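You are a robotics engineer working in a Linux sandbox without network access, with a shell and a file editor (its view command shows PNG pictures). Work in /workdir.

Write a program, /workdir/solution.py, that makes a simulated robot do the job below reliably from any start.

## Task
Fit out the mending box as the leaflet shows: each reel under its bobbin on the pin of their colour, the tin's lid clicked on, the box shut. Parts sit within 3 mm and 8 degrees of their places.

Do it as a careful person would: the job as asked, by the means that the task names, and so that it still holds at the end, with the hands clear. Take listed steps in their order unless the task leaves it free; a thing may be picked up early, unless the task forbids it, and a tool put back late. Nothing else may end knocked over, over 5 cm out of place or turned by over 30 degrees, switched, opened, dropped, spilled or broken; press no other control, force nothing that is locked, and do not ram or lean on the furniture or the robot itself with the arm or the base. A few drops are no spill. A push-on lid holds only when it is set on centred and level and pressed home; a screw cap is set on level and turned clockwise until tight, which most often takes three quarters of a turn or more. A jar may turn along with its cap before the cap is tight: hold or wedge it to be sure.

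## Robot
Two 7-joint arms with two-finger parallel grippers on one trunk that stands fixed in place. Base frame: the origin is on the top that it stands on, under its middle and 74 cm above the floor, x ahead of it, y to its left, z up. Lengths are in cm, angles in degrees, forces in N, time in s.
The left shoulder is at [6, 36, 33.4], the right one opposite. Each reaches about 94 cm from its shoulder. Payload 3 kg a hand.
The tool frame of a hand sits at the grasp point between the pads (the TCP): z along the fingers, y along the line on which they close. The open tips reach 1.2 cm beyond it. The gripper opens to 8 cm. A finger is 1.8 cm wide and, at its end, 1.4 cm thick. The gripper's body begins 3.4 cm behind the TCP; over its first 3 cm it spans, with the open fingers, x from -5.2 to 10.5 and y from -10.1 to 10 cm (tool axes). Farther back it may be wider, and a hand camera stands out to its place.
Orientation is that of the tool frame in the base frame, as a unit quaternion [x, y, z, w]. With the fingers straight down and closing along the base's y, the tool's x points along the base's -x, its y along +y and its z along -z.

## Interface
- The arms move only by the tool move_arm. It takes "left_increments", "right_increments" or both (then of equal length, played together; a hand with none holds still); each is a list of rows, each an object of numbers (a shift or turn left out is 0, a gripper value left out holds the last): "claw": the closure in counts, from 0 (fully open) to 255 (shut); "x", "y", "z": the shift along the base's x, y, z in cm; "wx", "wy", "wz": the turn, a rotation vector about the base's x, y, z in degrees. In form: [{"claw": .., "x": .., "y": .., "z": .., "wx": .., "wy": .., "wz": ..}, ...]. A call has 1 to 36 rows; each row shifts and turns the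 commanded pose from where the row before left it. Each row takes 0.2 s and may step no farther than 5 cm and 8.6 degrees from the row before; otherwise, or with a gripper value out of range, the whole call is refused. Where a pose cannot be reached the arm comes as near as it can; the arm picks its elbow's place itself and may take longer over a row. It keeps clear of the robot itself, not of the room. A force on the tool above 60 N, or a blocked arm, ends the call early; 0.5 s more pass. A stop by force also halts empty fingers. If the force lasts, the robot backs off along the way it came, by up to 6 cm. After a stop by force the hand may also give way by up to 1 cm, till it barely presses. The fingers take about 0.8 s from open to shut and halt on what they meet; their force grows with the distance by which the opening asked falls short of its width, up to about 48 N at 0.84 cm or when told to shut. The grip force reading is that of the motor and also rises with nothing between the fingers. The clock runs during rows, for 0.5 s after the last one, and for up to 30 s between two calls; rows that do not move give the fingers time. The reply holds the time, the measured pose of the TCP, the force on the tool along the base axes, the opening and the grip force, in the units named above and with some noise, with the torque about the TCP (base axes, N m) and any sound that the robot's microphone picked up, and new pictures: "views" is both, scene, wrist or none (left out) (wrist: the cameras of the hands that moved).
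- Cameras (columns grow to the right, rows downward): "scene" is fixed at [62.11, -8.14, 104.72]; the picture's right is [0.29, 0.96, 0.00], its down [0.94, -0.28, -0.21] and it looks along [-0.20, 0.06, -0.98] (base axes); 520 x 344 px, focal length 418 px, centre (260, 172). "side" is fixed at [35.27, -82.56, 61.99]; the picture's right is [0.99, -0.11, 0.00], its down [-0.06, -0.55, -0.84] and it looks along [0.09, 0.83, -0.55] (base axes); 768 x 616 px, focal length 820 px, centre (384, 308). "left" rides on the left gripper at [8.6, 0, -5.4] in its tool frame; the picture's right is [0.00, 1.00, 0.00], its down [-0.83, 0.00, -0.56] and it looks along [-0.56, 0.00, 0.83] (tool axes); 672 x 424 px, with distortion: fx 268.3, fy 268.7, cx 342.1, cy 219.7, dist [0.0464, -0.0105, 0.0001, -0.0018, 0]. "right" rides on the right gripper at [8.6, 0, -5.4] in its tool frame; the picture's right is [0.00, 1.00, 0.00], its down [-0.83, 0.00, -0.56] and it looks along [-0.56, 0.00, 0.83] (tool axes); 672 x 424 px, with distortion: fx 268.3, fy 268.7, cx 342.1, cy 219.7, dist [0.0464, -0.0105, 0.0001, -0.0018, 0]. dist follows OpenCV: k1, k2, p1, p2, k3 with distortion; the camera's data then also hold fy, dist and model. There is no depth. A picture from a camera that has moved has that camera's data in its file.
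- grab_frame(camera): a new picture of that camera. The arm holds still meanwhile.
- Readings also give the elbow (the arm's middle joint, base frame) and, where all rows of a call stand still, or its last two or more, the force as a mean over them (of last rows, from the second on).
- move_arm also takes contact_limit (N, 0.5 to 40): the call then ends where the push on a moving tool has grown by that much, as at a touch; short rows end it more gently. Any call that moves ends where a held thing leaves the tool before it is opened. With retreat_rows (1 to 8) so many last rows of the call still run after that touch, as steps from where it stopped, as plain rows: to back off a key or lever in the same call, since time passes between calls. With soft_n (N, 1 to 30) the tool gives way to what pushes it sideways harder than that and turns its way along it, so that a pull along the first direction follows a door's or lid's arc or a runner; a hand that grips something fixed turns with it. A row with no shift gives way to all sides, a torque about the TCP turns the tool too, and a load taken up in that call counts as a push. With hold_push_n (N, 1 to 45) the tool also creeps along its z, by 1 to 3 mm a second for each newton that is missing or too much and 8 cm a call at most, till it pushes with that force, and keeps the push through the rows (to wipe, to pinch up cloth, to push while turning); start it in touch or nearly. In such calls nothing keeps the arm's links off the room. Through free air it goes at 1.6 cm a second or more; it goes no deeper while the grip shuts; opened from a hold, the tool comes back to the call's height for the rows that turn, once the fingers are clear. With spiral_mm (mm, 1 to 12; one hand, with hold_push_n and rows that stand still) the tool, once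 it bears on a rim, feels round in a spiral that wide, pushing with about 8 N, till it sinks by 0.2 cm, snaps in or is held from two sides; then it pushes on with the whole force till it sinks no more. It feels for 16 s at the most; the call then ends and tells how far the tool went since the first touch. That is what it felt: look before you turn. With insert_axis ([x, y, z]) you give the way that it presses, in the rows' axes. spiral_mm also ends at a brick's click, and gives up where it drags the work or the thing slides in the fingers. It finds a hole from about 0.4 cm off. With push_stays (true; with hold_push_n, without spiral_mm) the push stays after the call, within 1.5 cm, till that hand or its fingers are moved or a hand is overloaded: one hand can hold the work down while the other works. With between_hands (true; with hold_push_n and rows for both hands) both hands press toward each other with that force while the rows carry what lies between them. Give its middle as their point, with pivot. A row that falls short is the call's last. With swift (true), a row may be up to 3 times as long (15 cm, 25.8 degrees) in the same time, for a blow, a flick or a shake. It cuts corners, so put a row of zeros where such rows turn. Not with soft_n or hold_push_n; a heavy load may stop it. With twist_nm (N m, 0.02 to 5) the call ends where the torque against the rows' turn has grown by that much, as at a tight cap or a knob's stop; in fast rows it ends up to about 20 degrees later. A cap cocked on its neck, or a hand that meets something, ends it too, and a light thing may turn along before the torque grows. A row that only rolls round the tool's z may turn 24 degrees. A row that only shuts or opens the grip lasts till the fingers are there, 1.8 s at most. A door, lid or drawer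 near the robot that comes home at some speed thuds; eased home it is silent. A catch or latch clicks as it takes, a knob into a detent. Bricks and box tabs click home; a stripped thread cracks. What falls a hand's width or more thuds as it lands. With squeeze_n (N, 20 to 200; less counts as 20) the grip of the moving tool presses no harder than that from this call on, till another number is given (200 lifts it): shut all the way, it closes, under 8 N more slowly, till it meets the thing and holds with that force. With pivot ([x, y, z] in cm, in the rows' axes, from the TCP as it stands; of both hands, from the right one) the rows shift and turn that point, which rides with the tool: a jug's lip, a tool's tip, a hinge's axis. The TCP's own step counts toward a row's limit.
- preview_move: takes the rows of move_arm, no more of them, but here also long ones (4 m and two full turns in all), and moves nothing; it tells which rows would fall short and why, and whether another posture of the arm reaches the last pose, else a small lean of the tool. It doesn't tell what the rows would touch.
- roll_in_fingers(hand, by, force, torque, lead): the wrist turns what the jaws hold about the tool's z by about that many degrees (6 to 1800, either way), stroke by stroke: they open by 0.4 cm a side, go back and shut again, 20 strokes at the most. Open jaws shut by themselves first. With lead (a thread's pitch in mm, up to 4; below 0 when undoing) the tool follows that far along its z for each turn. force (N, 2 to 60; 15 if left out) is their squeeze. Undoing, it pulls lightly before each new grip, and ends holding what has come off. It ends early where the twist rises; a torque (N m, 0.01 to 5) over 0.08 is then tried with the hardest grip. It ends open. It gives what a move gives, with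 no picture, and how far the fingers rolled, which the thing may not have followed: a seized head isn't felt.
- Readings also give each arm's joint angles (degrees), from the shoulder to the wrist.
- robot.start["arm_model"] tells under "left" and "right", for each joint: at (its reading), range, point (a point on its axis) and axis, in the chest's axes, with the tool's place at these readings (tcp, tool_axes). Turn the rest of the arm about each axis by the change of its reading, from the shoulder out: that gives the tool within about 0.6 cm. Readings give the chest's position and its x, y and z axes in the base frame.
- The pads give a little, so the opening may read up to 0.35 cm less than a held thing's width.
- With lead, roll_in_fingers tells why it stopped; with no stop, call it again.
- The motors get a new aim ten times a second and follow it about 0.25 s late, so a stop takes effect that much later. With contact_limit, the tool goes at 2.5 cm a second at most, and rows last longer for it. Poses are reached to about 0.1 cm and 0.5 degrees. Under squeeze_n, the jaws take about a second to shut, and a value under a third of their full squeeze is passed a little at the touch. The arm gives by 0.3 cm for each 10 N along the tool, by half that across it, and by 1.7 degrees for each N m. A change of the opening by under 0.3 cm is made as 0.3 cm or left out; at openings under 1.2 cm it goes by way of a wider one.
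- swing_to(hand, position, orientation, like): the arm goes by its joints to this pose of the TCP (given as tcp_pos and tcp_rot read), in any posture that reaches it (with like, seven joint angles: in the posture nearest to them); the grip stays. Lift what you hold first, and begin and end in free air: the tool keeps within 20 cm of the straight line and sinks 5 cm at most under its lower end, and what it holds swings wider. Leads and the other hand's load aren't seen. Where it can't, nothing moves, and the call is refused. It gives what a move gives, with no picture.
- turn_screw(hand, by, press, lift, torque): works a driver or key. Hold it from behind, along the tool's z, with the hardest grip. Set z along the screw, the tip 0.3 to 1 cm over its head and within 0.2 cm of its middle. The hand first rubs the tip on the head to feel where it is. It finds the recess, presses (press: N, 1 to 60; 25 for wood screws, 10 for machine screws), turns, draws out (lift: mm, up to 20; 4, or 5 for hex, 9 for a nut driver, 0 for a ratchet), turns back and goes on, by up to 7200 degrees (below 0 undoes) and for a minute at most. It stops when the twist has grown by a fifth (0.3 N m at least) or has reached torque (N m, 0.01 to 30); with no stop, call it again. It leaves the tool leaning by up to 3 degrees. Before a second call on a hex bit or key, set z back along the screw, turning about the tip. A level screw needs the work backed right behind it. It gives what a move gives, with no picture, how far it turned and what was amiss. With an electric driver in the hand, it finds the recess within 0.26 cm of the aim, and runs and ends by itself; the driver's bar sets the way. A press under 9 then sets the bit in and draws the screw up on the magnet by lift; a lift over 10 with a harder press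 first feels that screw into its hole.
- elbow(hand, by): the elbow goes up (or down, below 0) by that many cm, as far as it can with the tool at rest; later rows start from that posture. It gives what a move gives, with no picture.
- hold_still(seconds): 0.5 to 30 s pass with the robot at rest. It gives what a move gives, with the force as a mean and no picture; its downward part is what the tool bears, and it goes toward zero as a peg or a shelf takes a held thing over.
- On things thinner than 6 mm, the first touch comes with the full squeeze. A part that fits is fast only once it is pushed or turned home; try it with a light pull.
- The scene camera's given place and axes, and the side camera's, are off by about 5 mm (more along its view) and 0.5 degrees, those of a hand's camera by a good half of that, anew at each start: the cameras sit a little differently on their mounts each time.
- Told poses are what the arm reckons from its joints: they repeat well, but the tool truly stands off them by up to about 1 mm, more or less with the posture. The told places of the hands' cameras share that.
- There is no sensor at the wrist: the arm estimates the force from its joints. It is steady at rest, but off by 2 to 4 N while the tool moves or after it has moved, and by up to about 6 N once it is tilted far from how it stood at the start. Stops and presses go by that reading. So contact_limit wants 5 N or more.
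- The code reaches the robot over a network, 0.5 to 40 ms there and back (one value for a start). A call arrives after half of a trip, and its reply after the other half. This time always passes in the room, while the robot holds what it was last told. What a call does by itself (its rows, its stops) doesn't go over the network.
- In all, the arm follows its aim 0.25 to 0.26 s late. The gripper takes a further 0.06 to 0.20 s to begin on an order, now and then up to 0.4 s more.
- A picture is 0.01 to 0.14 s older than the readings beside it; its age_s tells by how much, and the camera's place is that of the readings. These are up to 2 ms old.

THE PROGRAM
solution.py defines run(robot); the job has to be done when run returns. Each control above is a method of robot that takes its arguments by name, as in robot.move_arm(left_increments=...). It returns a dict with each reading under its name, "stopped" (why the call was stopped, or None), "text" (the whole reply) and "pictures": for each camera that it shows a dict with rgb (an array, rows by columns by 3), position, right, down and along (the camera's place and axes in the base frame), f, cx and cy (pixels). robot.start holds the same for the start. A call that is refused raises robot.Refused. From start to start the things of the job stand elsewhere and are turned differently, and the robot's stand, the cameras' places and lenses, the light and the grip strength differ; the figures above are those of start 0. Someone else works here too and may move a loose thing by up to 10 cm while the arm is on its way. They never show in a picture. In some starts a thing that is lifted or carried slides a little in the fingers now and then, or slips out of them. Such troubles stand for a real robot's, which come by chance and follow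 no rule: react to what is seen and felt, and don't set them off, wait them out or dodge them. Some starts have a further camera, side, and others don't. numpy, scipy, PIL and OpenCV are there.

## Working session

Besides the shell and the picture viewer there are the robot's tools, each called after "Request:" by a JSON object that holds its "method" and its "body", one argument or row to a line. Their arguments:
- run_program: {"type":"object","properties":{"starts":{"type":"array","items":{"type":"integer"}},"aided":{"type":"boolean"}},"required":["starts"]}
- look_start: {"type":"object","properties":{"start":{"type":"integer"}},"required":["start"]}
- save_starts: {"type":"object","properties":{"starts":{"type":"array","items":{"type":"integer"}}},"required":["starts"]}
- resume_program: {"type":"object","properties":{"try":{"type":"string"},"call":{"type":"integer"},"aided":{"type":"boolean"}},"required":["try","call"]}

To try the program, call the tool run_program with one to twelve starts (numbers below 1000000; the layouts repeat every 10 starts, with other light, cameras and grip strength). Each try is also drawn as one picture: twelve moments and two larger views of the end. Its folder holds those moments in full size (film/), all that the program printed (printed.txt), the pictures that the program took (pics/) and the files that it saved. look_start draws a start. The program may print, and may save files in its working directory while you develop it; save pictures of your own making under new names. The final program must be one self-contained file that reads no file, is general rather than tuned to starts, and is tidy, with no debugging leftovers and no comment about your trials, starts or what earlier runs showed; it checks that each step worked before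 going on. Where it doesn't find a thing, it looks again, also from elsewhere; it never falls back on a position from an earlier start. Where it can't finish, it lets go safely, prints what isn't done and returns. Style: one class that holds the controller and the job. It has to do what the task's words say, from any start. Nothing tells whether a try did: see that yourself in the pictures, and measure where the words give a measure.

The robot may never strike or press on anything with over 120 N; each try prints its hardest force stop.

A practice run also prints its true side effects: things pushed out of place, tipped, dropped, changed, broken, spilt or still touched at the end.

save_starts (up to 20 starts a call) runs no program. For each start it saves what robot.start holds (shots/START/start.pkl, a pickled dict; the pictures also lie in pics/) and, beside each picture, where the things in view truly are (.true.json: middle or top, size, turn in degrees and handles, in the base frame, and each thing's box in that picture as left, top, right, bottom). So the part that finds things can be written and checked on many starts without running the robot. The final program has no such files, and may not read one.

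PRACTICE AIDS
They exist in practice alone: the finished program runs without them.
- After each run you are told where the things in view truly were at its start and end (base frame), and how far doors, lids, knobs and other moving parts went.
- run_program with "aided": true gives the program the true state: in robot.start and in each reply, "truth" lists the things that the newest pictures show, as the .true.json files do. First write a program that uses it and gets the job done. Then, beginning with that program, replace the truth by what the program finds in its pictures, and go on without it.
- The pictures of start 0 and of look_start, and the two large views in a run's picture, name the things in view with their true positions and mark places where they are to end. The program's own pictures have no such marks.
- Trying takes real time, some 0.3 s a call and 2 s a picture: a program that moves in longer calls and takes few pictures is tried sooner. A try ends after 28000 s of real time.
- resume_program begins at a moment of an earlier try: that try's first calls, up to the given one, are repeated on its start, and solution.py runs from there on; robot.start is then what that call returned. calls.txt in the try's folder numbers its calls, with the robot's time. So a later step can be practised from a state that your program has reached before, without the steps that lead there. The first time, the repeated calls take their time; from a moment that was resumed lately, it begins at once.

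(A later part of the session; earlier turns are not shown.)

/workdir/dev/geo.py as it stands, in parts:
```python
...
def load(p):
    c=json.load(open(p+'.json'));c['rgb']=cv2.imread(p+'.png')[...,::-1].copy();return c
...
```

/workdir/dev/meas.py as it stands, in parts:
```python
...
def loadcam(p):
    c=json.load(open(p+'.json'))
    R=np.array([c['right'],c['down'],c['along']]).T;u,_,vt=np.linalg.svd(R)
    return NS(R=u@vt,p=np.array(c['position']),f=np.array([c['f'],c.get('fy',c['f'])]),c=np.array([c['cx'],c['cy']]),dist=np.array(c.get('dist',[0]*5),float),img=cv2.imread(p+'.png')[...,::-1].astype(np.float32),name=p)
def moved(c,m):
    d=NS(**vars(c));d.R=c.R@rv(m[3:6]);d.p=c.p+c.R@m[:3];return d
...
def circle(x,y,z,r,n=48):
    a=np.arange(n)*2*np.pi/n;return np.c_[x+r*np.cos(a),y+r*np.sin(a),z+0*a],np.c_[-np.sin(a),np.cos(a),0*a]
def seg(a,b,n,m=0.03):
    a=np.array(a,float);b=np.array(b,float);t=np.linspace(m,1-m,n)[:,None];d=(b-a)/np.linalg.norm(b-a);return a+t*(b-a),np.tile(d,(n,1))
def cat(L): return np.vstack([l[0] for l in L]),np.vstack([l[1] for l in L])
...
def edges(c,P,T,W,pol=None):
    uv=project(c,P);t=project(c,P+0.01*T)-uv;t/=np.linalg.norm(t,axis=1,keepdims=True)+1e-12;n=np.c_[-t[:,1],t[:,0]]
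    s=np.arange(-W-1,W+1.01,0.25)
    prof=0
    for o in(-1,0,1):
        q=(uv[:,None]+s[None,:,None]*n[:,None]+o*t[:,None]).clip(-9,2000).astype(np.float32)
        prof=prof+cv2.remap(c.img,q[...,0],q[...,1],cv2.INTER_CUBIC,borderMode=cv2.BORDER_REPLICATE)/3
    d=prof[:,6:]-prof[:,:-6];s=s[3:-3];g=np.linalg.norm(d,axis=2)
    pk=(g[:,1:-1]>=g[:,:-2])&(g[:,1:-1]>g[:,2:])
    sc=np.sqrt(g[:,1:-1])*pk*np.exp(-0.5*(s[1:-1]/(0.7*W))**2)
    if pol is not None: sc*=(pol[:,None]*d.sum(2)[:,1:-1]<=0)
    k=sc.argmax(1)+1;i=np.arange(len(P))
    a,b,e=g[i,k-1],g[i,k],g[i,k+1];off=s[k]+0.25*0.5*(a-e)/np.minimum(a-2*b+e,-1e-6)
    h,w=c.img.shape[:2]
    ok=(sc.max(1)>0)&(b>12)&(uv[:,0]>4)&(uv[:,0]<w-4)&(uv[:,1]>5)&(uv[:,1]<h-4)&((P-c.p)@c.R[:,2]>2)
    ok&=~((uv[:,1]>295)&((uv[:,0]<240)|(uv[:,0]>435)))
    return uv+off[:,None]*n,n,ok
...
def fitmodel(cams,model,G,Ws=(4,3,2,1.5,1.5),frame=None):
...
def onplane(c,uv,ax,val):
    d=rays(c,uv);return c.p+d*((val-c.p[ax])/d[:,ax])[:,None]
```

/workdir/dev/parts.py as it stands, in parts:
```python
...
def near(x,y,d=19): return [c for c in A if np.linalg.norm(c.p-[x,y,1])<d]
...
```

View /workdir/dev/a.png

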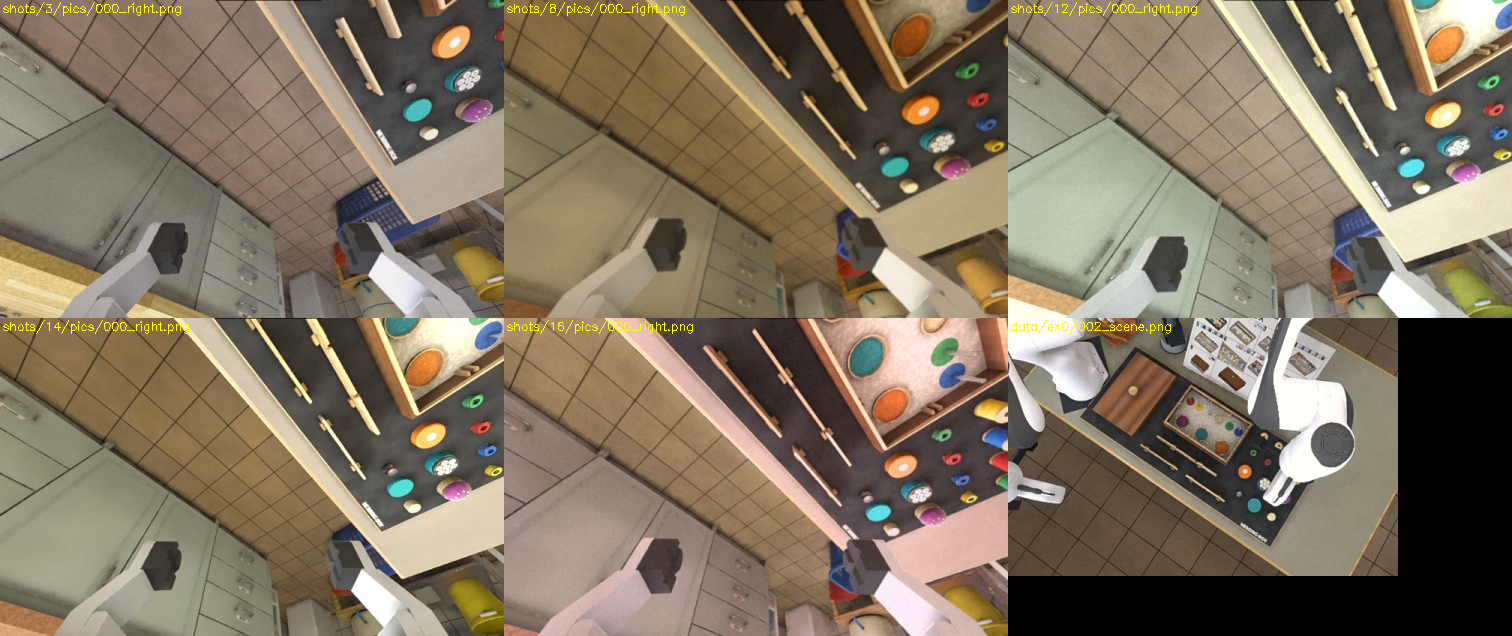

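```bash
cd /workdir; mkdir -p src; cat > src/a_geometry.py <<'E'
"""Fit out the mending box as its leaflet shows, and shut it.

Every thing of the kit has a small model: its edges, its colours and the space
that it takes up. The models are fitted to the hand camera's pictures to find a
thing, to see how it sits in the fingers, and to check it in its place.
Lengths are in cm, angles in degrees, forces in N; poses are 4 x 4 matrices.
"""
from types import SimpleNamespace as Record

import cv2
import numpy as np
from scipy.optimize import least_squares
from scipy.spatial.transform import Rotation

UP = np.array([0.0, 0.0, 1.0])
FINGERS_DOWN = np.diag([-1.0, 1.0, -1.0, 1.0])


# ---------------------------------------------------------------- geometry

def rotation(vector):
    return cv2.Rodrigues(np.radians(np.asarray(vector, float)))[0]


def rotation_vector(matrix):
    return Rotation.from_matrix(matrix[:3, :3]).as_rotvec(degrees=True)


def frame(x=0.0, y=0.0, z=0.0, yaw=0.0, lean=(0, 0, 0)):
    pose = np.eye(4)
    pose[:3, :3] = rotation(UP * yaw) @ rotation(lean)
    pose[:3, 3] = x, y, z
    return pose


def inverse(pose):
    return np.linalg.inv(pose)


def carry(pose, points):
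    return np.asarray(points, float) @ pose[:3, :3].T + pose[:3, 3]


def unit(vectors):
    vectors = np.asarray(vectors, float)
    return vectors / (np.linalg.norm(vectors, axis=-1, keepdims=True) + 1e-12)


def wrap(angle, period=360.0):
    return (angle + period / 2) % period - period / 2


def yaw_of(pose):
    """The part of a pose's turn that is about the vertical."""
    return np.degrees(np.arctan2(pose[1, 0] - pose[0, 1], pose[0, 0] + pose[1, 1]))


def tilt_of(pose):
    return np.degrees(np.arccos(np.clip(pose[2, 2], -1, 1)))


def raised(pose, by):
    return frame(z=by) @ pose


def nudged(pose, step, pivot=(0, 0, 0)):
    """Shift by step[:3] and turn by step[3:] about the body's own point `pivot`."""
    centre = carry(pose, pivot)
    change = np.eye(4)
    change[:3, :3] = rotation(step[3:])
    change[:3, 3] = centre + step[:3] - change[:3, :3] @ centre
    return change @ pose


def grid(*axes):
    return np.stack(np.meshgrid(*axes, indexing="ij"), -1).reshape(-1, len(axes)).astype(float)


def span(reach, step):
    count = int(np.ceil(reach / step))
    return np.linspace(-reach, reach, 2 * count + 1)


def brick(x, y, z0, z1, half_x, half_y):
    return Record(pose=frame(x, y, (z0 + z1) / 2), round=False,
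                  half=np.array([half_x, half_y, (z1 - z0) / 2]))


def drum(x, y, z0, z1, radius):
    block = brick(x, y, z0, z1, radius, radius)
    block.round = True
    return block


def blocks_at(pose, blocks):
    return [Record(pose=pose @ b.pose, half=b.half, round=b.round) for b in blocks]


def distance_to(points, blocks):
    """Signed distance of each point from the nearest block."""
    nearest = np.full(np.shape(points)[:-1], 99.0)
    for block in blocks:
        local = np.abs((points - block.pose[:3, 3]) @ block.pose[:3, :3])
        if block.round:
            local = np.stack([np.hypot(local[..., 0], local[..., 1]), local[..., 2]], -1)
        beyond = local - block.half[-local.shape[-1]:]
        gap = np.linalg.norm(np.maximum(beyond, 0), axis=-1) + np.minimum(beyond.max(-1), 0)
        nearest = np.minimum(nearest, gap)
    return nearest


def hidden(points, eye, blocks, margin):
    """Which points have a block, grown by the margin, between them and the eye."""
    covered = np.zeros(len(points), bool)
    for block in blocks:
        start = (points - block.pose[:3, 3]) @ block.pose[:3, :3]
        way = (eye - points) @ block.pose[:3, :3] + 1e-9
        half = np.maximum(block.half + margin, 0.01)
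        enter = (-np.sign(way) * half - start) / way
        leave = (np.sign(way) * half - start) / way
        enter, leave = enter.max(1), leave.min(1)
        if block.round:
            a = (way[:, :2] ** 2).sum(1)
            b = (way[:, :2] * start[:, :2]).sum(1)
            root = np.sqrt(np.maximum(b * b - a * ((start[:, :2] ** 2).sum(1) - half[0] ** 2), 0))
            enter, leave = np.maximum(enter, (-b - root) / a), np.minimum(leave, (-b + root) / a)
        covered |= np.maximum(enter, 0) < np.minimum(leave, 1)
    return covered


E
cat > src/b_shapes.py <<'E'
# ------------------------------------------------------------------ models

# Ranges of hue, saturation and brightness. They overlap: a pixel may have several names.
COLOURS = {
    "red": (-20, 14, 0.38, 1, 0.12, 1), "orange": (13, 45, 0.42, 1, 0.3, 1),
    "yellow": (40, 72, 0.45, 1, 0.2, 1), "green": (95, 165, 0.25, 1, 0.1, 1),
    "teal": (163, 203, 0.33, 1, 0.12, 1), "blue": (202, 245, 0.38, 1, 0.12, 1),
    "purple": (275, 352, 0.22, 1, 0.14, 1), "wood": (20, 64, 0.14, 0.72, 0.18, 1),
    "cream": (25, 85, 0.1, 0.58, 0.25, 1), "brown": (2, 42, 0.3, 1, 0.08, 1),
    "pale": (0, 359.9, 0, 0.42, 0.45, 1), "steel": (0, 359.9, 0, 0.3, 0.3, 1),
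}
BIT = {name: 1 << i for i, name in enumerate(COLOURS)}


# An edge is a run of rows: point, tangent, the normals of its two faces, and
# whether it is a crease (1) or shows only where it forms the silhouette (0).
def edge_rows(points, tangent, one, other, crease):
    parts = [np.broadcast_to(unit(v), points.shape) for v in (tangent, one, other)]
    return np.hstack([points, *parts, np.full((len(points), 1), float(crease))])


def straight(a, b, one=UP, other=UP, step=0.6):
    a, b = np.array(a, float), np.array(b, float)
    count = max(3, int(np.linalg.norm(b - a) / step))
    return edge_rows(a + (np.arange(count)[:, None] + 0.5) / count * (b - a), b - a, one, other, 1)


def radials(count, phase=0.0):
    angles = (np.arange(count) + phase) * 2 * np.pi / count
    return np.c_[np.cos(angles), np.sin(angles), np.zeros(count)]


def hoop(x, y, z, radius, one=(0, 1), other=(0, 1), crease=1):
    """A level circle; its faces' normals are given as (outward, upward)."""
    out = radials(int(16 + 16 * radius))
    return edge_rows([x, y, z] + radius * out, np.cross(UP, out),
                     one[0] * out + one[1] * UP, other[0] * out + other[1] * UP, crease)


def border(half_x, half_y, z, one=(0, 1), other=(0, 1)):
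    """A level rectangle; its faces' normals are given as (outward, upward)."""
    runs = []
    for out in radials(4):
        ends = [(out + side * np.cross(UP, out)) * [half_x, half_y, 0] + z * UP for side in (-1, 1)]
        runs.append(straight(*ends, one[0] * out + one[1] * UP, other[0] * out + other[1] * UP))
    return np.vstack(runs)


# A patch of colour is a run of rows: point, normal and the colour's bit.
def patch(points, normal, colour):
    bits = sum(BIT[name] for name in colour.split())
    return np.c_[points, np.broadcast_to(normal, points.shape), np.full(len(points), bits)]


def disc(x, y, z, radius, colour):
    return patch([x, y, z] + 0.7 * radius * radials(8), UP, colour)


def make_shape(edges, patches, blocks, key, symmetry):
    """`key` is the colour that a search starts from; `symmetry` is 0 for round things."""
    edges, patches = np.vstack(edges), np.vstack(patches)
    low, high = edges[:, :3].min(0), edges[:, :3].max(0)
    anchor = patches[patches[:, 6].astype(int) & BIT[key] > 0, :3].mean(0)
    return Record(edges=edges, patches=patches, blocks=blocks, key=BIT[key], anchor=anchor,
                  symmetry=symmetry, middle=(low + high) / 2, half=(high - low) / 2, height=high[2])


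def turned(key, profile, drums):
    """A round thing from its profile, foot to top: (radius, height, crease, colour up to the next)."""
    corners = np.array([p[:2] for p in profile], float)
    runs = np.diff(corners, axis=0)
    normals = unit(runs[:, ::-1] * [1, -1])
    edges, patches = [], []
    for i, (radius, z, crease, colour) in enumerate(profile):
        before, after = normals[max(i - 1, 0)], normals[min(i, len(runs) - 1)]
        if radius > 0:
            edges.append(hoop(0, 0, z, radius, before, after, crease))
        if i == len(runs):
            break
        length = np.linalg.norm(runs[i])
        if abs(after[0]) > 0.3 and length > 0.3:
            out = radials(72)
            faces = [after[0] * radials(72, side) + after[1] * UP for side in (-0.5, 0.5)]
            for share in np.linspace(0, 1, int(length / 0.25) + 2)[1:-1]:
                r, h = corners[i] + share * runs[i]
                edges.append(edge_rows(r * out + h * UP, runs[i][0] * out + runs[i][1] * UP, *faces, 0))
        if colour:
            for k, share in enumerate(np.linspace(0, 1, int(length / 0.7) + 3)[1:-1]):
                r, h = corners[i] + share * runs[i]
                out = radials(12, k / 2)
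                patches.append(patch(r * out + h * UP, after[0] * out + after[1] * UP, colour))
    return make_shape(edges, patches, [drum(0, 0, *d) for d in drums], key, 0)


def reel_shape(colour):
    return turned(colour, [(0.4, 0, 1, "wood"), (1.25, 0, 1, ""), (1.25, 0.2, 0, ""), (1.2, 0.25, 0, colour),
                           (1.2, 3.35, 0, ""), (1.25, 3.4, 0, ""), (1.25, 3.6, 1, "wood"), (0.4, 3.6, 1, "")],
                  [(0, 3.6, 1.25)])


def bobbin_shape(colour):
    return turned(colour, [(0.3, 0, 1, ""), (0.45, 0, 1, colour), (0.91, 0, 1, ""), (1.05, 0.02, 1, colour),
                           (1.05, 1.16, 1, ""), (0.91, 1.18, 1, colour), (0.45, 1.18, 1, ""), (0.3, 1.18, 1, "")],
                  [(0, 1.18, 1.05)])


def divider_shape(half, notches, notch_z):
    """A board 3 cm high and 0.4 cm thick, with notches from its middle to the height notch_z."""
    edges, patches = [], []
    for side in (-1, 1):
        y, face, end = 0.2 * side, (0, side, 0), (side, 0, 0)
        for z, way in ((0, -UP), (3, UP)):
            gaps = [x + d for x in notches for d in (-0.35, 0.35)] if z == notch_z else []
            stops = [0.1 - half, *gaps, half - 0.1]
            for a, b in zip(stops[::2], stops[1::2]):
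                edges.append(straight((a, y, z), (b, y, z), way, face, 0.4))
                x = b if side > 0 else a
                edges.append(straight((x, -0.12, z), (x, 0.12, z), way, way, 0.04))
        for x in (-half, half):
            edges.append(straight((x, y, 0.3), (x, y, 2.7), face, (x, 0, 0), 0.3))
        for x in notches:
            for d in (-0.23, 0.23):
                edges.append(straight((x + d, y, 1.5), (x + d, y, 0.3 + 0.8 * notch_z), face, face, 0.3))
        patches.append(patch(grid(span(half - 0.5, 1.3), [y], [1, 2.4]), face, "wood"))
        patches.append(patch(grid([half * side], [0], [1.5]), end, "wood"))
    patches.append(patch(grid(span(half - 0.5, 2.6), [0], [3]), UP, "wood pale"))
    return make_shape(edges, patches, [brick(0, 0, 0, 3, half, 0.2)], "wood", 180)


def lid_shape():
    knob = turned("wood", [(1.5, 4.25, 1, "wood"), (1.5, 5.31, 1, ""), (1.2, 5.6, 1, "wood pale"), (0, 5.6, 0, "")],
                  [(3.15, 5.31, 1.5)])
    edges = [border(12.8, 8.3, 3.15, other=(1, 0)), border(12.8, 8.3, 0, (1, 0), (0, -1)), knob.edges]
    top = patch(grid([-11.8, -8, -4.5, 4.5, 8, 11.8], [-7.3, -3.5, 3.5, 7.3], [3.15]), UP, "brown")
    return make_shape(edges, [top, top, knob.patches], [brick(0, 0, 0, 3.15, 12.8, 8.3)] + knob.blocks, "wood", 180)


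# The box's frame is in the middle of its floor, with the pins on the side of +y.
PINS = {"red": -9.9, "yellow": -6.3, "green": 6.3, "blue": 9.9}
SEATS = {"purple": (-8.1, 2.41), "teal": (0.0, 2.41), "orange": (8.1, 2.51)}
ROW = 3.85
PEG_X, WAX_X, CROSSING_X = -1.8, 1.7, 4.0
PIN_TOP, LIP_TOP, WALL_TOP, BOX_FOOT = 4.9, 3.4, 2.7, -0.52


def box_shape():
    edges = [border(12, 7.5, 0.02), border(12, 7.5, WALL_TOP, (-1, 0), (-1, 0)), border(12, 7.5, LIP_TOP),
             border(12.22, 7.72, LIP_TOP), border(12.8, 8.3, WALL_TOP)]
    patches = [patch(grid([-10.5, -5.5, -2, 2, 5.5, 10.5], [0.8], [0]), UP, "pale")]
    blocks = [drum(PEG_X, ROW, 0, 1.4, 0.6), drum(WAX_X, ROW, 0, 0.5, 1.57)]
    edges += [hoop(WAX_X, ROW, 0.49, r) for r in (1.41, 1.57)]
    for colour, x in PINS.items():
        edges.append(hoop(x, ROW, 0.02, 1.545))
        patches.append(disc(x, ROW, 0.02, 1.545, colour))
        blocks.append(drum(x, ROW, 0, PIN_TOP, 0.35))
    for colour, (x, radius) in SEATS.items():
        edges += [hoop(x, -ROW, 0.495, r) for r in (radius, radius - 0.14)]
        patches.append(disc(x, -ROW, 0.5, radius, colour))
        blocks.append(drum(x, -ROW, 0, 0.5, radius))
    for side in (-1, 1):
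        blocks += [brick(12.4 * side, 0, BOX_FOOT, WALL_TOP, 0.4, 8.3), brick(12.17 * side, 0, 0, LIP_TOP, 0.17, 7.85),
                   brick(0, 7.9 * side, BOX_FOOT, WALL_TOP, 12.8, 0.4), brick(0, 7.67 * side, 0, LIP_TOP, 12.35, 0.17)]
        for d in (-0.46, 0.46):
            blocks.append(brick(11.75 * side, d, 0, 2.4, 0.25, 0.23))
            blocks += [brick(x + d, 7.25 * side, 0, 2.4, 0.23, 0.25) for x in (-CROSSING_X, CROSSING_X)]
    return make_shape(edges, patches, blocks, "teal", 360)


BOX = box_shape()
THIMBLE = turned("steel", [(0.8, 0, 1, ""), (0.95, 0, 0, ""), (0.95, 0.65, 1, ""), (0.9, 1.58, 1, ""),
                           (0.85, 2.03, 1, "steel"), (0, 2.2, 0, "")], [(0, 1.5, 0.95), (0, 2.05, 0.85)])
WAX = turned("cream", [(0, 0, 0, "pale"), (1.1, 0, 1, ""), (1.25, 0.13, 1, "cream"), (1.25, 1.61, 1, ""),
                       (1.07, 1.8, 1, "pale"), (0, 1.8, 0, "")], [(0.1, 1.65, 1.25), (0, 1.8, 1.07)])
CUSHION = turned("purple", [(0, 0, 0, "wood"), (2.0, 0, 0, ""), (2.1, 0.1, 1, "wood"), (2.1, 1.35, 1, ""),
                            (2.17, 1.8, 0, "purple"), (2.05, 2.3, 0, "purple"), (1.75, 2.75, 0, "purple"),
                            (1.1, 3.15, 0, "purple"), (0, 3.3, 0, "")], [(0, 2.2, 2.12), (0, 2.8, 1.7), (0, 3.2, 1)])
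TIN = turned("teal", [(0, 0, 0, "teal"), (2.0, 0, 0, ""), (2.1, 0.12, 1, "teal"), (2.1, 1.65, 1, ""),
                      (1.95, 1.66, 0, ""), (1.95, 2.23, 1, ""), (1.81, 2.31, 1, ""), (1.45, 2.35, 0, "pale"),
                      (0.95, 2.35, 0, ""), (0.55, 2.35, 1, "pale"), (0.25, 2.35, 0, "")],
             [(0, 1.65, 2.1), (0, 2.25, 1.95)])
TAPE = turned("orange", [(0, 0, 0, "orange"), (2.0, 0, 1, ""), (2.2, 0.22, 1, "orange"), (2.2, 1.62, 1, ""),
                         (2.0, 1.81, 1, "orange"), (0.7, 1.83, 1, "pale"), (0, 1.83, 0, "")],
              [(0.2, 1.65, 2.2), (0, 1.8, 2.0)])
TIN_LID = turned("teal", [(0, 0.01, 0, "teal"), (2.28, 0.01, 1, "teal"), (2.29, 0.72, 0, ""),
                          (2.24, 0.97, 1, "teal"), (0, 0.98, 0, "")], [(0, 0.95, 2.28)])


E
cat > src/c_vision.py <<'E'
# ------------------------------------------------------------------ vision

def camera_pose(picture):
    left, _, right = np.linalg.svd(np.array([picture[k] for k in ("right", "down", "along")], float).T)
    pose = frame(*picture["position"])
    pose[:3, :3] = left @ right
    return pose


def make_view(picture, pose, balance=(1, 1, 1), blocks=()):
    """A picture with its camera, its colour names, its edge directions and what stands before it."""
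    image = np.asarray(picture["rgb"], np.float32)
    smooth = cv2.GaussianBlur(image, (0, 0), 0.7)
    hue, saturation, value = cv2.split(cv2.cvtColor(smooth * np.float32(balance) / 255, cv2.COLOR_RGB2HSV))
    names = np.zeros(hue.shape, np.int32)
    for name, (h0, h1, s0, s1, v0, _) in COLOURS.items():
        names += BIT[name] * (((hue - h0) % 360 <= h1 - h0) & (saturation >= s0) & (saturation <= s1) & (value >= v0))
    gx, gy = cv2.Scharr(smooth, -1, 1, 0) / 32, cv2.Scharr(smooth, -1, 0, 1) / 32
    xx, xy, yy = (gx * gx).sum(2), (gx * gy).sum(2), (gy * gy).sum(2)
    grain = max(9.0, 6 * float(np.percentile(xx + yy, 30)))
    level = cv2.dilate(xx + yy, np.ones((3, 3), np.uint8)) + grain
    return Record(image=image, names=names, lines={0: np.dstack([xx - yy, 2 * xy]) / level[..., None]},
                  grain=np.sqrt(grain), pose=pose, blocks=list(blocks),
                  focal=np.array([picture["f"], picture.get("fy", picture["f"])], float),
                  centre=np.array([picture["cx"], picture["cy"]], float),
                  dist=np.array(picture.get("dist", np.zeros(5)), float))


def project(view, points, pose=None):
    pose = view.pose if pose is None else pose
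    local = (points - pose[:3, 3]) @ pose[:3, :3]
    depth = np.maximum(local[..., 2], 0.05)
    x, y = np.clip(local[..., 0] / depth, -3, 3), np.clip(local[..., 1] / depth, -3, 3)
    k1, k2, p1, p2, k3 = view.dist
    r2 = np.minimum(x * x + y * y, 4)
    gain = 1 + r2 * (k1 + r2 * (k2 + r2 * k3))
    bent = [x * gain + 2 * p1 * x * y + p2 * (r2 + 2 * x * x), y * gain + p1 * (r2 + 2 * y * y) + 2 * p2 * x * y]
    return np.stack(bent, -1) * view.focal + view.centre


def on_level(view, pixels, z):
    """Where the pixels' rays meet the level z."""
    lens = np.array([[view.focal[0], 0, view.centre[0]], [0, view.focal[1], view.centre[1]], [0, 0, 1]])
    flat = cv2.undistortPoints(np.array(pixels, float).reshape(-1, 1, 2), lens, view.dist)[:, 0]
    rays = np.c_[flat, np.ones(len(flat))] @ view.pose[:3, :3].T
    return view.pose[:3, 3] + rays * (z - view.pose[2, 3]) / np.minimum(rays[:, 2:], -1e-3)


def in_picture(view, pixels, rim=4):
    rows, columns = view.names.shape
    return np.all((pixels > rim) & (pixels < [columns - 1 - rim, rows - 1 - rim]), axis=-1)


def pixel_values(image, pixels):
    whole = np.rint(pixels).astype(int)
    return image[whole[..., 1].clip(0, image.shape[0] - 1), whole[..., 0].clip(0, image.shape[1] - 1)]


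def in_sight(view, shape, pose, points, blocks):
    """Which of a shape's own points are in the picture with nothing before them."""
    eye, world = view.pose[:3, 3], carry(pose, points)
    return (in_picture(view, project(view, world))
            & ~hidden(points, carry(inverse(pose), eye), shape.blocks, -0.09)
            & ~hidden(world, eye, view.blocks, -0.1) & ~hidden(world, eye, blocks, 0.03))


def outline(view, shape, pose, blocks=()):
    """The edge rows of a shape that the view shows."""
    rows = shape.edges
    sight = unit(carry(inverse(pose), view.pose[:3, 3]) - rows[:, :3])
    one, other = (sight * rows[:, 6:9]).sum(1) > 0, (sight * rows[:, 9:12]).sum(1) > 0
    rows = rows[np.where(rows[:, 12] > 0, one | other, one ^ other) & (abs((sight * rows[:, 3:6]).sum(1)) < 0.97)]
    return rows[in_sight(view, shape, pose, rows[:, :3], blocks)]


def carry_all(poses, points):
    return points @ poses[:, :3, :3].transpose(0, 2, 1) + poses[:, None, :3, 3]


def edge_pixels(view, rows, poses):
    """The pixels of edge rows under each of the poses, and the edges' directions there."""
    pixels = project(view, carry_all(poses, rows[:, :3]))
    return pixels, unit(project(view, carry_all(poses, rows[:, :3] + 0.01 * rows[:, 3:6])) - pixels)


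def edge_scores(view, rows, poses, blur=0):
    """For each pose, from -1 to 1, how well the rows lie on the picture's edges."""
    if len(rows) == 0:
        return np.zeros(len(poses))
    if blur not in view.lines:
        view.lines[blur] = cv2.GaussianBlur(view.lines[0], (0, 0), blur)
    pixels, way = edge_pixels(view, rows, poses)
    lines = pixel_values(view.lines[blur], pixels)
    agree = lines[..., 0] * (way[..., 1] ** 2 - way[..., 0] ** 2) - lines[..., 1] * 2 * way[..., 0] * way[..., 1]
    return (agree * in_picture(view, pixels, 1)).mean(1)


def colour_scores(view, patches, poses):
    """For each pose, the share of the patches facing the camera that show their colour."""
    points = carry_all(poses, patches[:, :3])
    normals = patches[:, 3:6] @ poses[:, :3, :3].transpose(0, 2, 1)
    pixels = project(view, points)
    facing = np.clip((unit(view.pose[:3, 3] - points) * normals).sum(2) - 0.05, 0, 0.4)
    weight = facing * in_picture(view, pixels, 0)
    right = pixel_values(view.names, pixels) & patches[:, 6].astype(int) > 0
    return (weight * right).sum(1) / np.maximum(weight.sum(1), 0.6 * facing.sum(1) + 1e-6)


def trace(view, rows, pose, reach):
    """For each edge row the picture's edge within `reach` pixels: model points, pixels and normals."""
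    if len(rows) == 0:
        return Record(points=np.zeros((0, 3)), pixels=np.zeros((0, 2)), normals=np.zeros((0, 2)))
    pixels, way = (part[0] for part in edge_pixels(view, rows, pose[None]))
    normals = way[:, ::-1] * [-1, 1]
    steps = span(reach + 1, 0.25)
    profile = 0
    for aside in (-1, 0, 1):
        at = np.float32((pixels + aside * way)[:, None] + steps[:, None] * normals[:, None])
        profile += cv2.remap(view.image, at[..., 0], at[..., 1], cv2.INTER_CUBIC, borderMode=cv2.BORDER_REPLICATE) / 3
    slope, steps = np.linalg.norm(profile[:, 6:] - profile[:, :-6], axis=2), steps[4:-4]
    before, here, after = slope[:, :-2], slope[:, 1:-1], slope[:, 2:]
    merit = np.sqrt(here) * np.exp(-(steps / reach) ** 2) * (here >= before) * (here > after) * (here > 2 * view.grain)
    best = np.arange(len(rows)), merit.argmax(1)
    offset = steps[best[1]] + 0.125 * (before - after)[best] / np.minimum((before - 2 * here + after)[best], -1e-6)
    found = merit[best] > 0
    return Record(points=rows[found, :3], pixels=(pixels + offset[:, None] * normals)[found], normals=normals[found])


def misses(view, traced, pose, camera=None):
    return ((project(view, carry(pose, traced.points), camera) - traced.pixels) * traced.normals).sum(1)


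def fit(views, shape, pose, slack, blocks=(), axes=np.eye(3), reaches=(3, 2, 1.5)):
    """Draw a shape's outline onto the pictures' edges.

    `slack` tells how far the pose is expected to shift along, and turn about, the given axes.
    """
    basis = np.kron(np.eye(2), axes) * slack
    basis = basis[:, np.asarray(slack) > 0]
    change = np.zeros(basis.shape[1])

    def posed(values):
        return nudged(pose, basis @ values, shape.middle)

    def errors(values, traces):
        trial = posed(values)
        return np.concatenate([misses(view, traced, trial) for view, traced in zip(views, traces)])

    for reach in reaches:
        now = posed(change)
        traces = [trace(view, outline(view, shape, now, blocks), now, reach) for view in views]
        for _ in range(3):
            error = errors(change, traces)
            slopes = np.array([errors(change + d, traces) - error for d in 1e-3 * np.eye(len(change))]) / 1e-3
            weighted = slopes / (1 + (4 * error / reach) ** 2)
            change = change - np.linalg.solve(weighted @ slopes.T + np.eye(len(change)), weighted @ error + change)
    return posed(change)


def judge(view, shape, pose, blocks=()):
    """A sighting: the pose, and from 0 to 1 how well its edges and colours agree with the picture."""
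    rows = outline(view, shape, pose, blocks)
    patches = shape.patches[in_sight(view, shape, pose, shape.patches[:, :3], blocks)]
    edges = edge_scores(view, rows, pose[None])[0] * min(1, len(rows) / 20)
    colours = colour_scores(view, patches, pose[None])[0]
    return Record(pose=pose, edges=edges, colours=colours, score=max(edges, 0) * colours)


def best_step(view, shape, pose, steps, blur, blocks=(), pivot=None):
    """Of the poses that these shifts and turns lead to, the one that fits the edges best."""
    rows = outline(view, shape, pose, blocks)
    rows = rows[::1 + len(rows) // 150]
    centre = carry(pose, shape.middle) if pivot is None else pivot
    changes = np.tile(np.eye(4), (len(steps), 1, 1))
    changes[:, :3, :3] = Rotation.from_rotvec(steps[:, 3:], degrees=True).as_matrix()
    changes[:, :3, 3] = centre + steps[:, :3] - changes[:, :3, :3] @ centre
    poses = changes @ pose
    return poses[edge_scores(view, rows, poses, blur).argmax()]


def home_in(view, shape, pose, blocks=(), height=0.1):
    """Refine the rough pose of a thing at rest whose height is known to within `height`."""
    middle = carry(pose, shape.middle)
    sight = middle - view.pose[:3, 3]
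    pixel = np.linalg.norm(sight) / view.focal[0]
    turns = bool(shape.symmetry) or abs(pose[2, 2]) < 0.99
    degree = np.degrees(1 / shape.half.max())
    for reach, step, blur in ((max(0.6, 3 * pixel), 2 * pixel, 2), (2 * pixel, 0.7 * pixel, 0.7)):
        yaws = span(reach * degree, step * degree) if turns else [0]
        steps = grid(span(reach, step), span(reach, step), [0], [0], [0], yaws)
        pose = best_step(view, shape, pose, steps, blur, blocks)
        if height > 0.15:
            steps = np.outer(span(height, 0.1), np.r_[sight / sight[2], 0, 0, 0])
            pose = best_step(view, shape, pose, steps, blur, blocks)
    return judge(view, shape, fit([view], shape, pose, (1, 1, height / 3, 0, 0, 10 * turns), blocks), blocks)


def search(view, shape, rests, near, radius, blocks=(), height=0.1, count=4):
    """Sightings of a shape within `radius` of `near`, best first.

    `rests` are the poses, on the vertical through the origin, in which it may lie.
    """
    pixels = np.argwhere(view.names[::2, ::2] & shape.key)[:, ::-1] * 2
    if len(pixels) == 0:
        return []
    poses, scores, seeds = [], [], {}
    for rest in rests:
        anchor = carry(rest, shape.anchor)
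        level = round(anchor[2], 1)
        if level not in seeds:
            seeds[level] = seed_places(on_level(view, pixels, level)[:, :2], near[:2], radius + np.hypot(*anchor[:2]),
                                       0 if shape.symmetry else shape.half[0])
        trials = np.tile(rest, (len(seeds[level]), 1, 1))
        trials[:, :2, 3] += seeds[level] - anchor[:2]
        if len(trials):
            trials = trials[colour_scores(view, shape.patches[::5], trials) > 0.4]
        if len(trials):
            poses.append(trials)
            scores.append(colour_scores(view, shape.patches, trials) - 0.6 * spill_scores(view, shape, trials))
    if not poses:
        return []
    poses, scores = np.vstack(poses), np.concatenate(scores)
    middles = carry_all(poses, shape.middle[None])[:, 0]
    sightings = []
    while len(sightings) < count and scores.max() > 0.2:
        best = scores.argmax()
        sightings.append(home_in(view, shape, poses[best], blocks, height))
        alike = poses[:, :3, 2] @ poses[best, :3, 2] > 0.8
        scores[alike & (np.linalg.norm(middles - middles[best], axis=1) < 1.0)] = 0
    return sorted(sightings, key=lambda sighting: -sighting.score)


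def seed_places(points, near, radius, grow, step=0.35):
    """The nodes of a grid within `radius` of `near` that lie within `grow` of any of the points."""
    half = int((radius + grow) / step) + 1
    cells = np.rint((points - near) / step).astype(int)
    cells = cells[np.abs(cells).max(1) <= half] + half
    marks = np.zeros((2 * half + 1,) * 2, np.uint8)
    marks[cells[:, 0], cells[:, 1]] = 1
    marks = cv2.dilate(marks, cv2.getStructuringElement(cv2.MORPH_ELLIPSE, (2 * int(grow / step) + 3,) * 2))
    offsets = (np.argwhere(marks) - half) * step
    return near + offsets[np.linalg.norm(offsets, axis=1) <= radius]


def spill_scores(view, shape, poses):
    """For each pose, the share of a ring just outside the silhouette that has the shape's key colour."""
    pixels = project(view, carry_all(poses, shape.edges[::1 + len(shape.edges) // 60, :3]))
    ways = radials(12)[:, :2]
    rim = np.take_along_axis(pixels, (pixels @ ways.T).argmax(1)[..., None], axis=1)
    scale = view.focal[0] / np.linalg.norm(poses[:, :3, 3] - view.pose[:3, 3], axis=1)
    return (pixel_values(view.names, rim + 0.55 * scale[:, None, None] * ways) & shape.key > 0).mean(1)


E
cat > dev/lib.py <<'E'
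import json,time,glob,pickle,sys
exec(''.join(open('/workdir/src/'+f).read() for f in sorted(__import__('os').listdir('/workdir/src')) if f.endswith('.py')))
np.set_printoptions(precision=2,suppress=True,linewidth=170)
def pic(p):
    c=json.load(open(p+'.json'));c['rgb']=cv2.imread(p+'.png')[...,::-1].copy();return c
def draw(view,items,sc=2):
    im=cv2.resize(view.image[...,::-1].clip(0,255).astype(np.uint8),None,fx=sc,fy=sc,interpolation=cv2.INTER_CUBIC)
    for it in items:
        sh,pose=it[:2];rows=outline(view,sh,pose,it[2] if len(it)>2 else ())
        for u,v in (project(view,carry(pose,rows[:,:3]))+.5)*sc-.5: cv2.circle(im,(int(u*16),int(v*16)),14,(255,0,255),-1,cv2.LINE_AA,4)
    return im
def true_box(s):
    L=[t for f in glob.glob(f'/workdir/shots/{s%10}/pics/*.true.json') for t in json.load(open(f))['things'] if t['name']=='long divider'][0]
    return frame(*L['centre'][:2],L['foot_top_z'][0]+.52,L['yaw'])@frame(0,13)
E
cat > dev/t1.py <<'E'
from lib import *
for s in range(20):
    p=pic(f'shots/{s}/pics/000_scene');v=make_view(p,camera_pose(p));t=time.time()
    r=search(v,BOX,[frame(z=1,yaw=a) for a in range(0,360,4)],np.array([45,0]),50,count=2)
    d=inverse(true_box(s))@r[0].pose if r else np.eye(4)
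    print(s,round(time.time()-t,1),[(round(x.edges,2).item(),round(x.colours,2).item()) for x in r],d[:3,3],round(yaw_of(d),1))
m=frame(.243,.018+.034,.011-.05,lean=(-.245,.02,.215))
m=frame(.243,.018-.034,.011+.05,lean=(-.245,.02,.215))
B=frame(34.867,2.056,.88,38.953)
S={'reel':reel_shape('red'),'reelY':reel_shape('yellow'),'bob':bobbin_shape('red'),'bobY':bobbin_shape('yellow'),'thimble':THIMBLE,'wax':WAX,'cush':CUSHION,'tin':TIN,'tape':TAPE,'tinlid':TIN_LID}
ims=[]
for f,SS in(('ex0/002',S),('ex0/017',S),('ex0/010',{'long':divider_shape(11.95,(-4,4),3),'short':divider_shape(7.45,(0,),0)}),('ex0/015',{'lid':lid_shape()})):
    p=pic(f'data/{f}_left');v=make_view(p,camera_pose(p)@m);it=[]
    for n,sh in SS.items():
        t=time.time();r=search(v,sh,[frame(z=.88,yaw=a) for a in range(0,sh.symmetry or 1,3)],B[:3,3],45)
        print(f,n,round(time.time()-t,2),*[f'{x.edges:.2f} {x.colours:.2f} {(inverse(B)@x.pose)[:3,3]} |' for x in r])
        it+=[(sh,x.pose) for x in r[:1]]
    ims.append(draw(v,it)[:640,200:1200])
cv2.imwrite('dev/a.png',np.vstack(ims[1:3]))
E
PYTHONPATH=dev python3 dev/t1.py
```

```text
Traceback (most recent call last):
  File "/workdir/dev/t1.py", line 1, in <module>
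    from lib import *
  File "/workdir/dev/lib.py", line 2, in <module>
    exec(''.join(open('/workdir/src/'+f).read() for f in sorted(__import__('os').listdir('/workdir/src')) if f.endswith('.py')))
    ~~~~^^^^^^^^^^^^^^^^^^^^^^^^^^^^^^^^^^^^^^^^^^^^^^^^^^^^^^^^^^^^^^^^^^^^^^^^^^^^^^^^^^^^^^^^^^^^^^^^^^^^^^^^^^^^^^^^^^^^^^^^
  File "<string>", line 10, in <module>
ModuleNotFoundError: No module named 'cv2'
```

```bash
cd /workdir; python3 dev/t1.py
```

```text
0 0.2 [(0.41, 0.86), (0.4, 0.86)] [-0.73  0.64 -0.42] 0.2
1 0.2 [(0.47, 0.98), (0.47, 0.98)] [ 0.27  0.35 -0.12] -0.4
2 0.2 [(0.53, 1.0), (0.52, 1.0)] [-0.18 -0.88 -0.32] 0.6
3 0.2 [(0.53, 1.0), (0.52, 1.0)] [-0.6   0.58 -0.02] 0.1
4 0.2 [(0.48, 0.97), (0.47, 0.97)] [0.21 0.15 0.35] -0.2
5 0.2 [(0.46, 0.97), (0.46, 0.97)] [ 0.45 -0.06  0.48] 0.3
6 0.2 [(0.53, 0.95), (0.53, 0.93)] [0.93 0.12 0.18] -0.1
7 0.2 [(0.55, 0.9), (0.55, 0.88)] [ 0.56  1.26 -0.01] -0.4
8 0.2 [(0.46, 0.78), (0.46, 0.78)] [ 0.85  0.08 -0.12] 0.8
9 0.2 [(0.46, 0.87), (0.46, 0.85)] [-1.24  0.16  0.48] -0.0
10 0.2 [(0.33, 0.57), (0.32, 0.56)] [ 0.97  0.64 -0.42] 0.6
11 0.2 [(0.5, 1.0), (0.49, 1.0)] [-0.24  0.83 -0.11] -0.5
12 0.2 [(0.54, 0.98), (0.54, 0.95)] [-1.08 -0.4  -0.32] 0.6
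13 0.2 [(0.51, 0.95), (0.5, 0.95)] [-0.    0.36 -0.01] 0.1
14 0.2 [(0.38, 0.85), (0.38, 0.85)] [-0.23 -0.11  0.38] -1.0
15 0.2 [(0.5, 1.0), (0.49, 1.0)] [-0.45  0.26  0.49] 0.2
16 0.2 [(0.47, 0.95), (0.46, 0.95)] [ 0.12 -1.75  0.18] 0.1
17 0.2 [(0.45, 0.93), (0.44, 0.9)] [ 0.12  0.18 -0.01] 0.0
18 0.2 [(0.49, 0.98), (0.49, 0.98)] [-0.07 -0.12 -0.12] 1.1
19 0.2 [(0.47, 0.87), (0.47, 0.83)] [-0.6  -0.27  0.47] 0.1
ex0/002 reel 0.04 0.76 0.98 [29.34  6.46  0.  ] | 0.76 0.98 [29.34  6.46  0.  ] | 0.75 0.98 [29.34  6.46  0.  ] | 0.07 0.52 [29.1   7.43 -0.  ] |
ex0/002 reelY 0.04 0.74 1.00 [17.96  6.48  0.  ] | 0.31 0.67 [17.95  5.49 -0.  ] | 0.12 0.61 [ 21.16 -25.43  -0.  ] | 0.12 0.55 [ 18.79 -25.64  -0.  ] |
ex0/002 bob 0.03 0.61 0.93 [23.64  0.5  -0.  ] | 0.61 0.93 [23.63  0.5  -0.  ] | 0.59 0.90 [23.71  0.55 -0.  ] | 0.24 0.50 [28.88  5.92  0.  ] |
ex0/002 bobY 0.03 0.67 0.99 [35.05  0.49 -0.  ] | 0.67 0.99 [35.05  0.49 -0.  ] | 0.19 0.63 [17.82  6.37  0.  ] | 0.16 0.52 [18.02  5.83 -0.  ] |
ex0/002 thimble 0.19 0.38 0.83 [ 21.2  -13.41  -0.  ] | 0.29 1.00 [ 33.55 -14.15   0.  ] | 0.06 1.00 [ 30.56 -18.01   0.  ] | 0.06 0.46 [34.85 -5.46 -0.  ] |
ex0/002 wax 0.19 0.70 1.00 [ 33.93 -14.03   0.  ] | 0.35 0.78 [17.97  7.35  0.  ] | 0.39 0.70 [24.16  7.4   0.  ] | 0.39 0.66 [ 21.4  -13.83  -0.  ] |
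ex0/002 cush 0.04 0.60 0.83 [33.95 -6.52  0.01] | 0.60 0.81 [33.95 -6.52  0.01] | 0.61 0.78 [33.98 -6.52  0.01] | 0.49 0.75 [33.45 -6.46 -0.  ] |
ex0/002 tin 0.04 0.50 1.00 [26.42 -6.55  0.  ] | 0.50 1.00 [26.45 -6.52  0.  ] | 0.49 1.00 [26.45 -6.53  0.  ] | 0.45 1.00 [26.38 -6.65 -0.  ] |
ex0/002 tape 0.06 0.69 1.00 [18.95 -6.5   0.  ] | 0.14 0.78 [16.33 25.22 -0.  ] | 0.11 0.54 [19.1  25.82  0.  ] | 0.10 0.46 [ 16.39 -34.82  -0.  ] |
ex0/002 tinlid 0.03 0.73 1.00 [ 27.44 -14.03  -0.  ] | 0.72 1.00 [ 27.44 -14.03  -0.  ] | 0.72 1.00 [ 27.44 -14.03  -0.  ] | 0.34 0.93 [ 27.17 -13.32   0.  ] |
ex0/017 reel 0.0
ex0/017 reelY 0.04 0.32 0.35 [34.02  0.51 -0.  ] | 0.15 0.52 [ 11.23 -16.52  -0.  ] | 0.11 0.52 [ 14.08 -16.84   0.  ] | 0.08 0.52 [ 14.13 -16.76   0.  ] |
ex0/017 bob 0.02 0.80 0.98 [23.65  0.52 -0.01] | 0.19 0.33 [23.91  0.82 -0.  ] | 0.12 0.36 [23.13  0.17 -0.  ] |
ex0/017 bobY 0.03 0.72 0.96 [35.06  0.52  0.  ] | 0.19 0.53 [35.65  0.54 -0.  ] | 0.19 0.53 [35.65  0.54 -0.  ] | 0.20 0.30 [35.31  1.08 -0.  ] |
ex0/017 thimble 0.16 0.33 1.00 [ 34.17 -13.73  -0.  ] | 0.16 0.83 [19.22 -6.3   0.  ] | 0.11 0.90 [  8.82 -32.04  -0.  ] | 0.08 1.00 [ 24.03 -16.59   0.  ] |
ex0/017 wax 0.15 0.76 1.00 [ 33.94 -13.97   0.  ] | 0.03 0.88 [ 14.44 -36.88   0.  ] | 0.02 0.86 [ 15.2  -37.35   0.  ] | -0.01 0.73 [ 10.62 -38.2   -0.  ] |
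ex0/017 cush 0.04 0.57 0.84 [33.97 -6.5   0.01] | 0.42 0.76 [33.65 -6.16 -0.  ] | 0.39 0.77 [33.64 -6.3   0.  ] | 0.35 0.77 [34.01 -6.07 -0.  ] |
ex0/017 tin 0.04 0.54 1.00 [26.45 -6.47 -0.01] | 0.54 1.00 [26.45 -6.47 -0.01] | 0.36 0.86 [26.5  -6.29  0.  ] | 0.25 0.77 [26.41 -5.84 -0.01] |
ex0/017 tape 0.07 0.80 0.99 [18.95 -6.48  0.01] | 0.13 0.68 [9.54 1.18 0.  ] | 0.11 0.47 [ 13.32 -21.68   0.  ] | 0.05 0.53 [10.8  -0.22 -0.  ] |
ex0/017 tinlid 0.03 0.74 1.00 [ 27.43 -14.02  -0.01] | 0.74 1.00 [ 27.44 -14.02  -0.01] | 0.73 1.00 [ 27.44 -14.02  -0.01] | 0.73 1.00 [ 27.44 -14.02  -0.01] |
ex0/010 long 10.39 0.77 1.00 [ -0.03 -12.98   0.01] | 0.21 1.00 [-34.18 -28.04  -0.  ] | 0.15 0.85 [-30.56 -18.19  -0.  ] | 0.03 0.89 [ 34.92 -28.15  -0.  ] |
ex0/010 short 9.43 0.73 1.00 [ 11.14 -18.47   0.01] | 0.73 1.00 [ -7.24 -18.49   0.01] | 0.17 0.72 [ 8.46 -7.36 -0.  ] | -0.09 0.71 [-25.37 -17.09  -0.  ] |
ex0/015 lid 9.65 0.82 1.00 [-27.01  -4.97   0.04] | 0.26 0.89 [-33.12 -30.52   0.01] | 0.11 0.85 [-27.94  -5.21   0.  ] | 0.06 0.85 [-24.88  -7.74  -0.  ] |
```

```bash
cd /workdir; python3 - <<'E'
import sys;sys.path.insert(0,'dev')
from meas import *
import glob
m=np.array([.243,.018-.034,.011+.05,-.245,.02,.215])
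def T(p):
    c=loadcam(p);c.R=np.array([[0,1,0],[-.8267,0,-.5627],[-.5627,0,.8267]]).T;c.p=np.array([8.62,-.04,-5.46]);return moved(c,m)
def model(w):
  def f(g):
    L=[]
    for s in(-1,1):
        y=g.y0+s*(w/2+g.t)
        L+=[seg((g.x,y,g.z+.15),(g.x,y,1.0),12),seg((g.x-.15,y,g.z),(-.7,y,g.z),12)]
    return cat(L)
  return f
import meas,re,inspect
src=inspect.getsource(meas.edges).replace("ok&=~((uv[:,1]>295)&((uv[:,0]<240)|(uv[:,0]>435)))","");exec(src,meas.__dict__)
for f,w in(('014',8.02),('021',8.02),('041',6.12),('044',4.22),('046',2.39),('048',1.1),('051',0)):
    fitmodel([T(f'data/ex1/{f}_left')],lambda g:model(w)(NS(t=.76,**vars(g))),dict(y0=0,x=.88,z=-.62),Ws=(6,4,2,1.5))
c=T('data/ex1/051_left');print(c.p,onplane(c,[[336,360+(76-240)*.375],[336+(143-240)*.375,360+(76-240)*.375],[336,360+(183-240)*.375]],0,.88))
E
```

```text
{'y0': 0.006, 'x': 1.14, 'z': -0.669} 47 0.04
{'y0': 0.006, 'x': 1.138, 'z': -0.669} 51 0.06
{'y0': 0.008, 'x': 1.204, 'z': -0.675} 45 0.06
{'y0': 0.009, 'x': 1.303, 'z': -0.687} 43 0.06
{'y0': 0.014, 'x': 1.541, 'z': -0.748} 40 0.13
{'y0': 0.013, 'x': 1.763, 'z': -0.779} 35 0.1
{'y0': 0.023, 'x': 1.461, 'z': -0.335} 30 0.16
[ 8.5989025  0.203     -5.4005681] [[ 0.88       -0.01936324  0.90299721]
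 [ 0.88       -1.30972547  0.91451902]
 [ 0.88        0.00749241 -0.60930273]]
```

```bash
cd /workdir; python3 - <<'E'
import sys;sys.path.insert(0,'dev')
from meas import *
m=np.array([.243,.018-.034,.011+.05,-.245,.02,.215])
def T(p):
    c=loadcam(p);c.R=np.array([[0,1,0],[-.8267,0,-.5627],[-.5627,0,.8267]]).T;c.p=np.array([8.62,-.04,-5.46]);return moved(c,m)
import meas,inspect
src=inspect.getsource(meas.edges).replace("ok&=~((uv[:,1]>295)&((uv[:,0]<240)|(uv[:,0]>435)))","");exec(src,meas.__dict__)
D=[(T(f'data/ex1/{f}_left'),w) for f,w in(('014',8.02),('021',8.02),('041',6.12),('044',4.22),('046',2.39),('048',1.1))]
def model(q,w):
    y0,t,x,z,x1,t1,z2=q;L=[]
    for s in(-1,1):
        y=y0+s*(w/2+t)
        L+=[seg((x,y,z),(x1,y0+s*(w/2+t1),.7),12,.12),seg((x,y,z),(-.7,y,z2),12,.12)]
    return cat(L)
q=np.array([0,.8,1.1,-.66,1.1,.8,-.66])
for W in(6,4,3,2,1.5):
    E=[meas.edges(c,*model(q,w),W) for c,w in D]
    f=lambda q:np.concatenate([((project(c,model(q,w)[0])-e)*n).sum(1)[ok] for (c,w),(e,n,ok) in zip(D,E)])
    q=least_squares(f,q,loss='cauchy',f_scale=W/5).x
print(q.round(3),np.median(abs(f(q))))
E
```

```text
[ 0.003  0.808  1.085 -0.62   0.713  1.024 -0.617] 0.15846345503815526
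```

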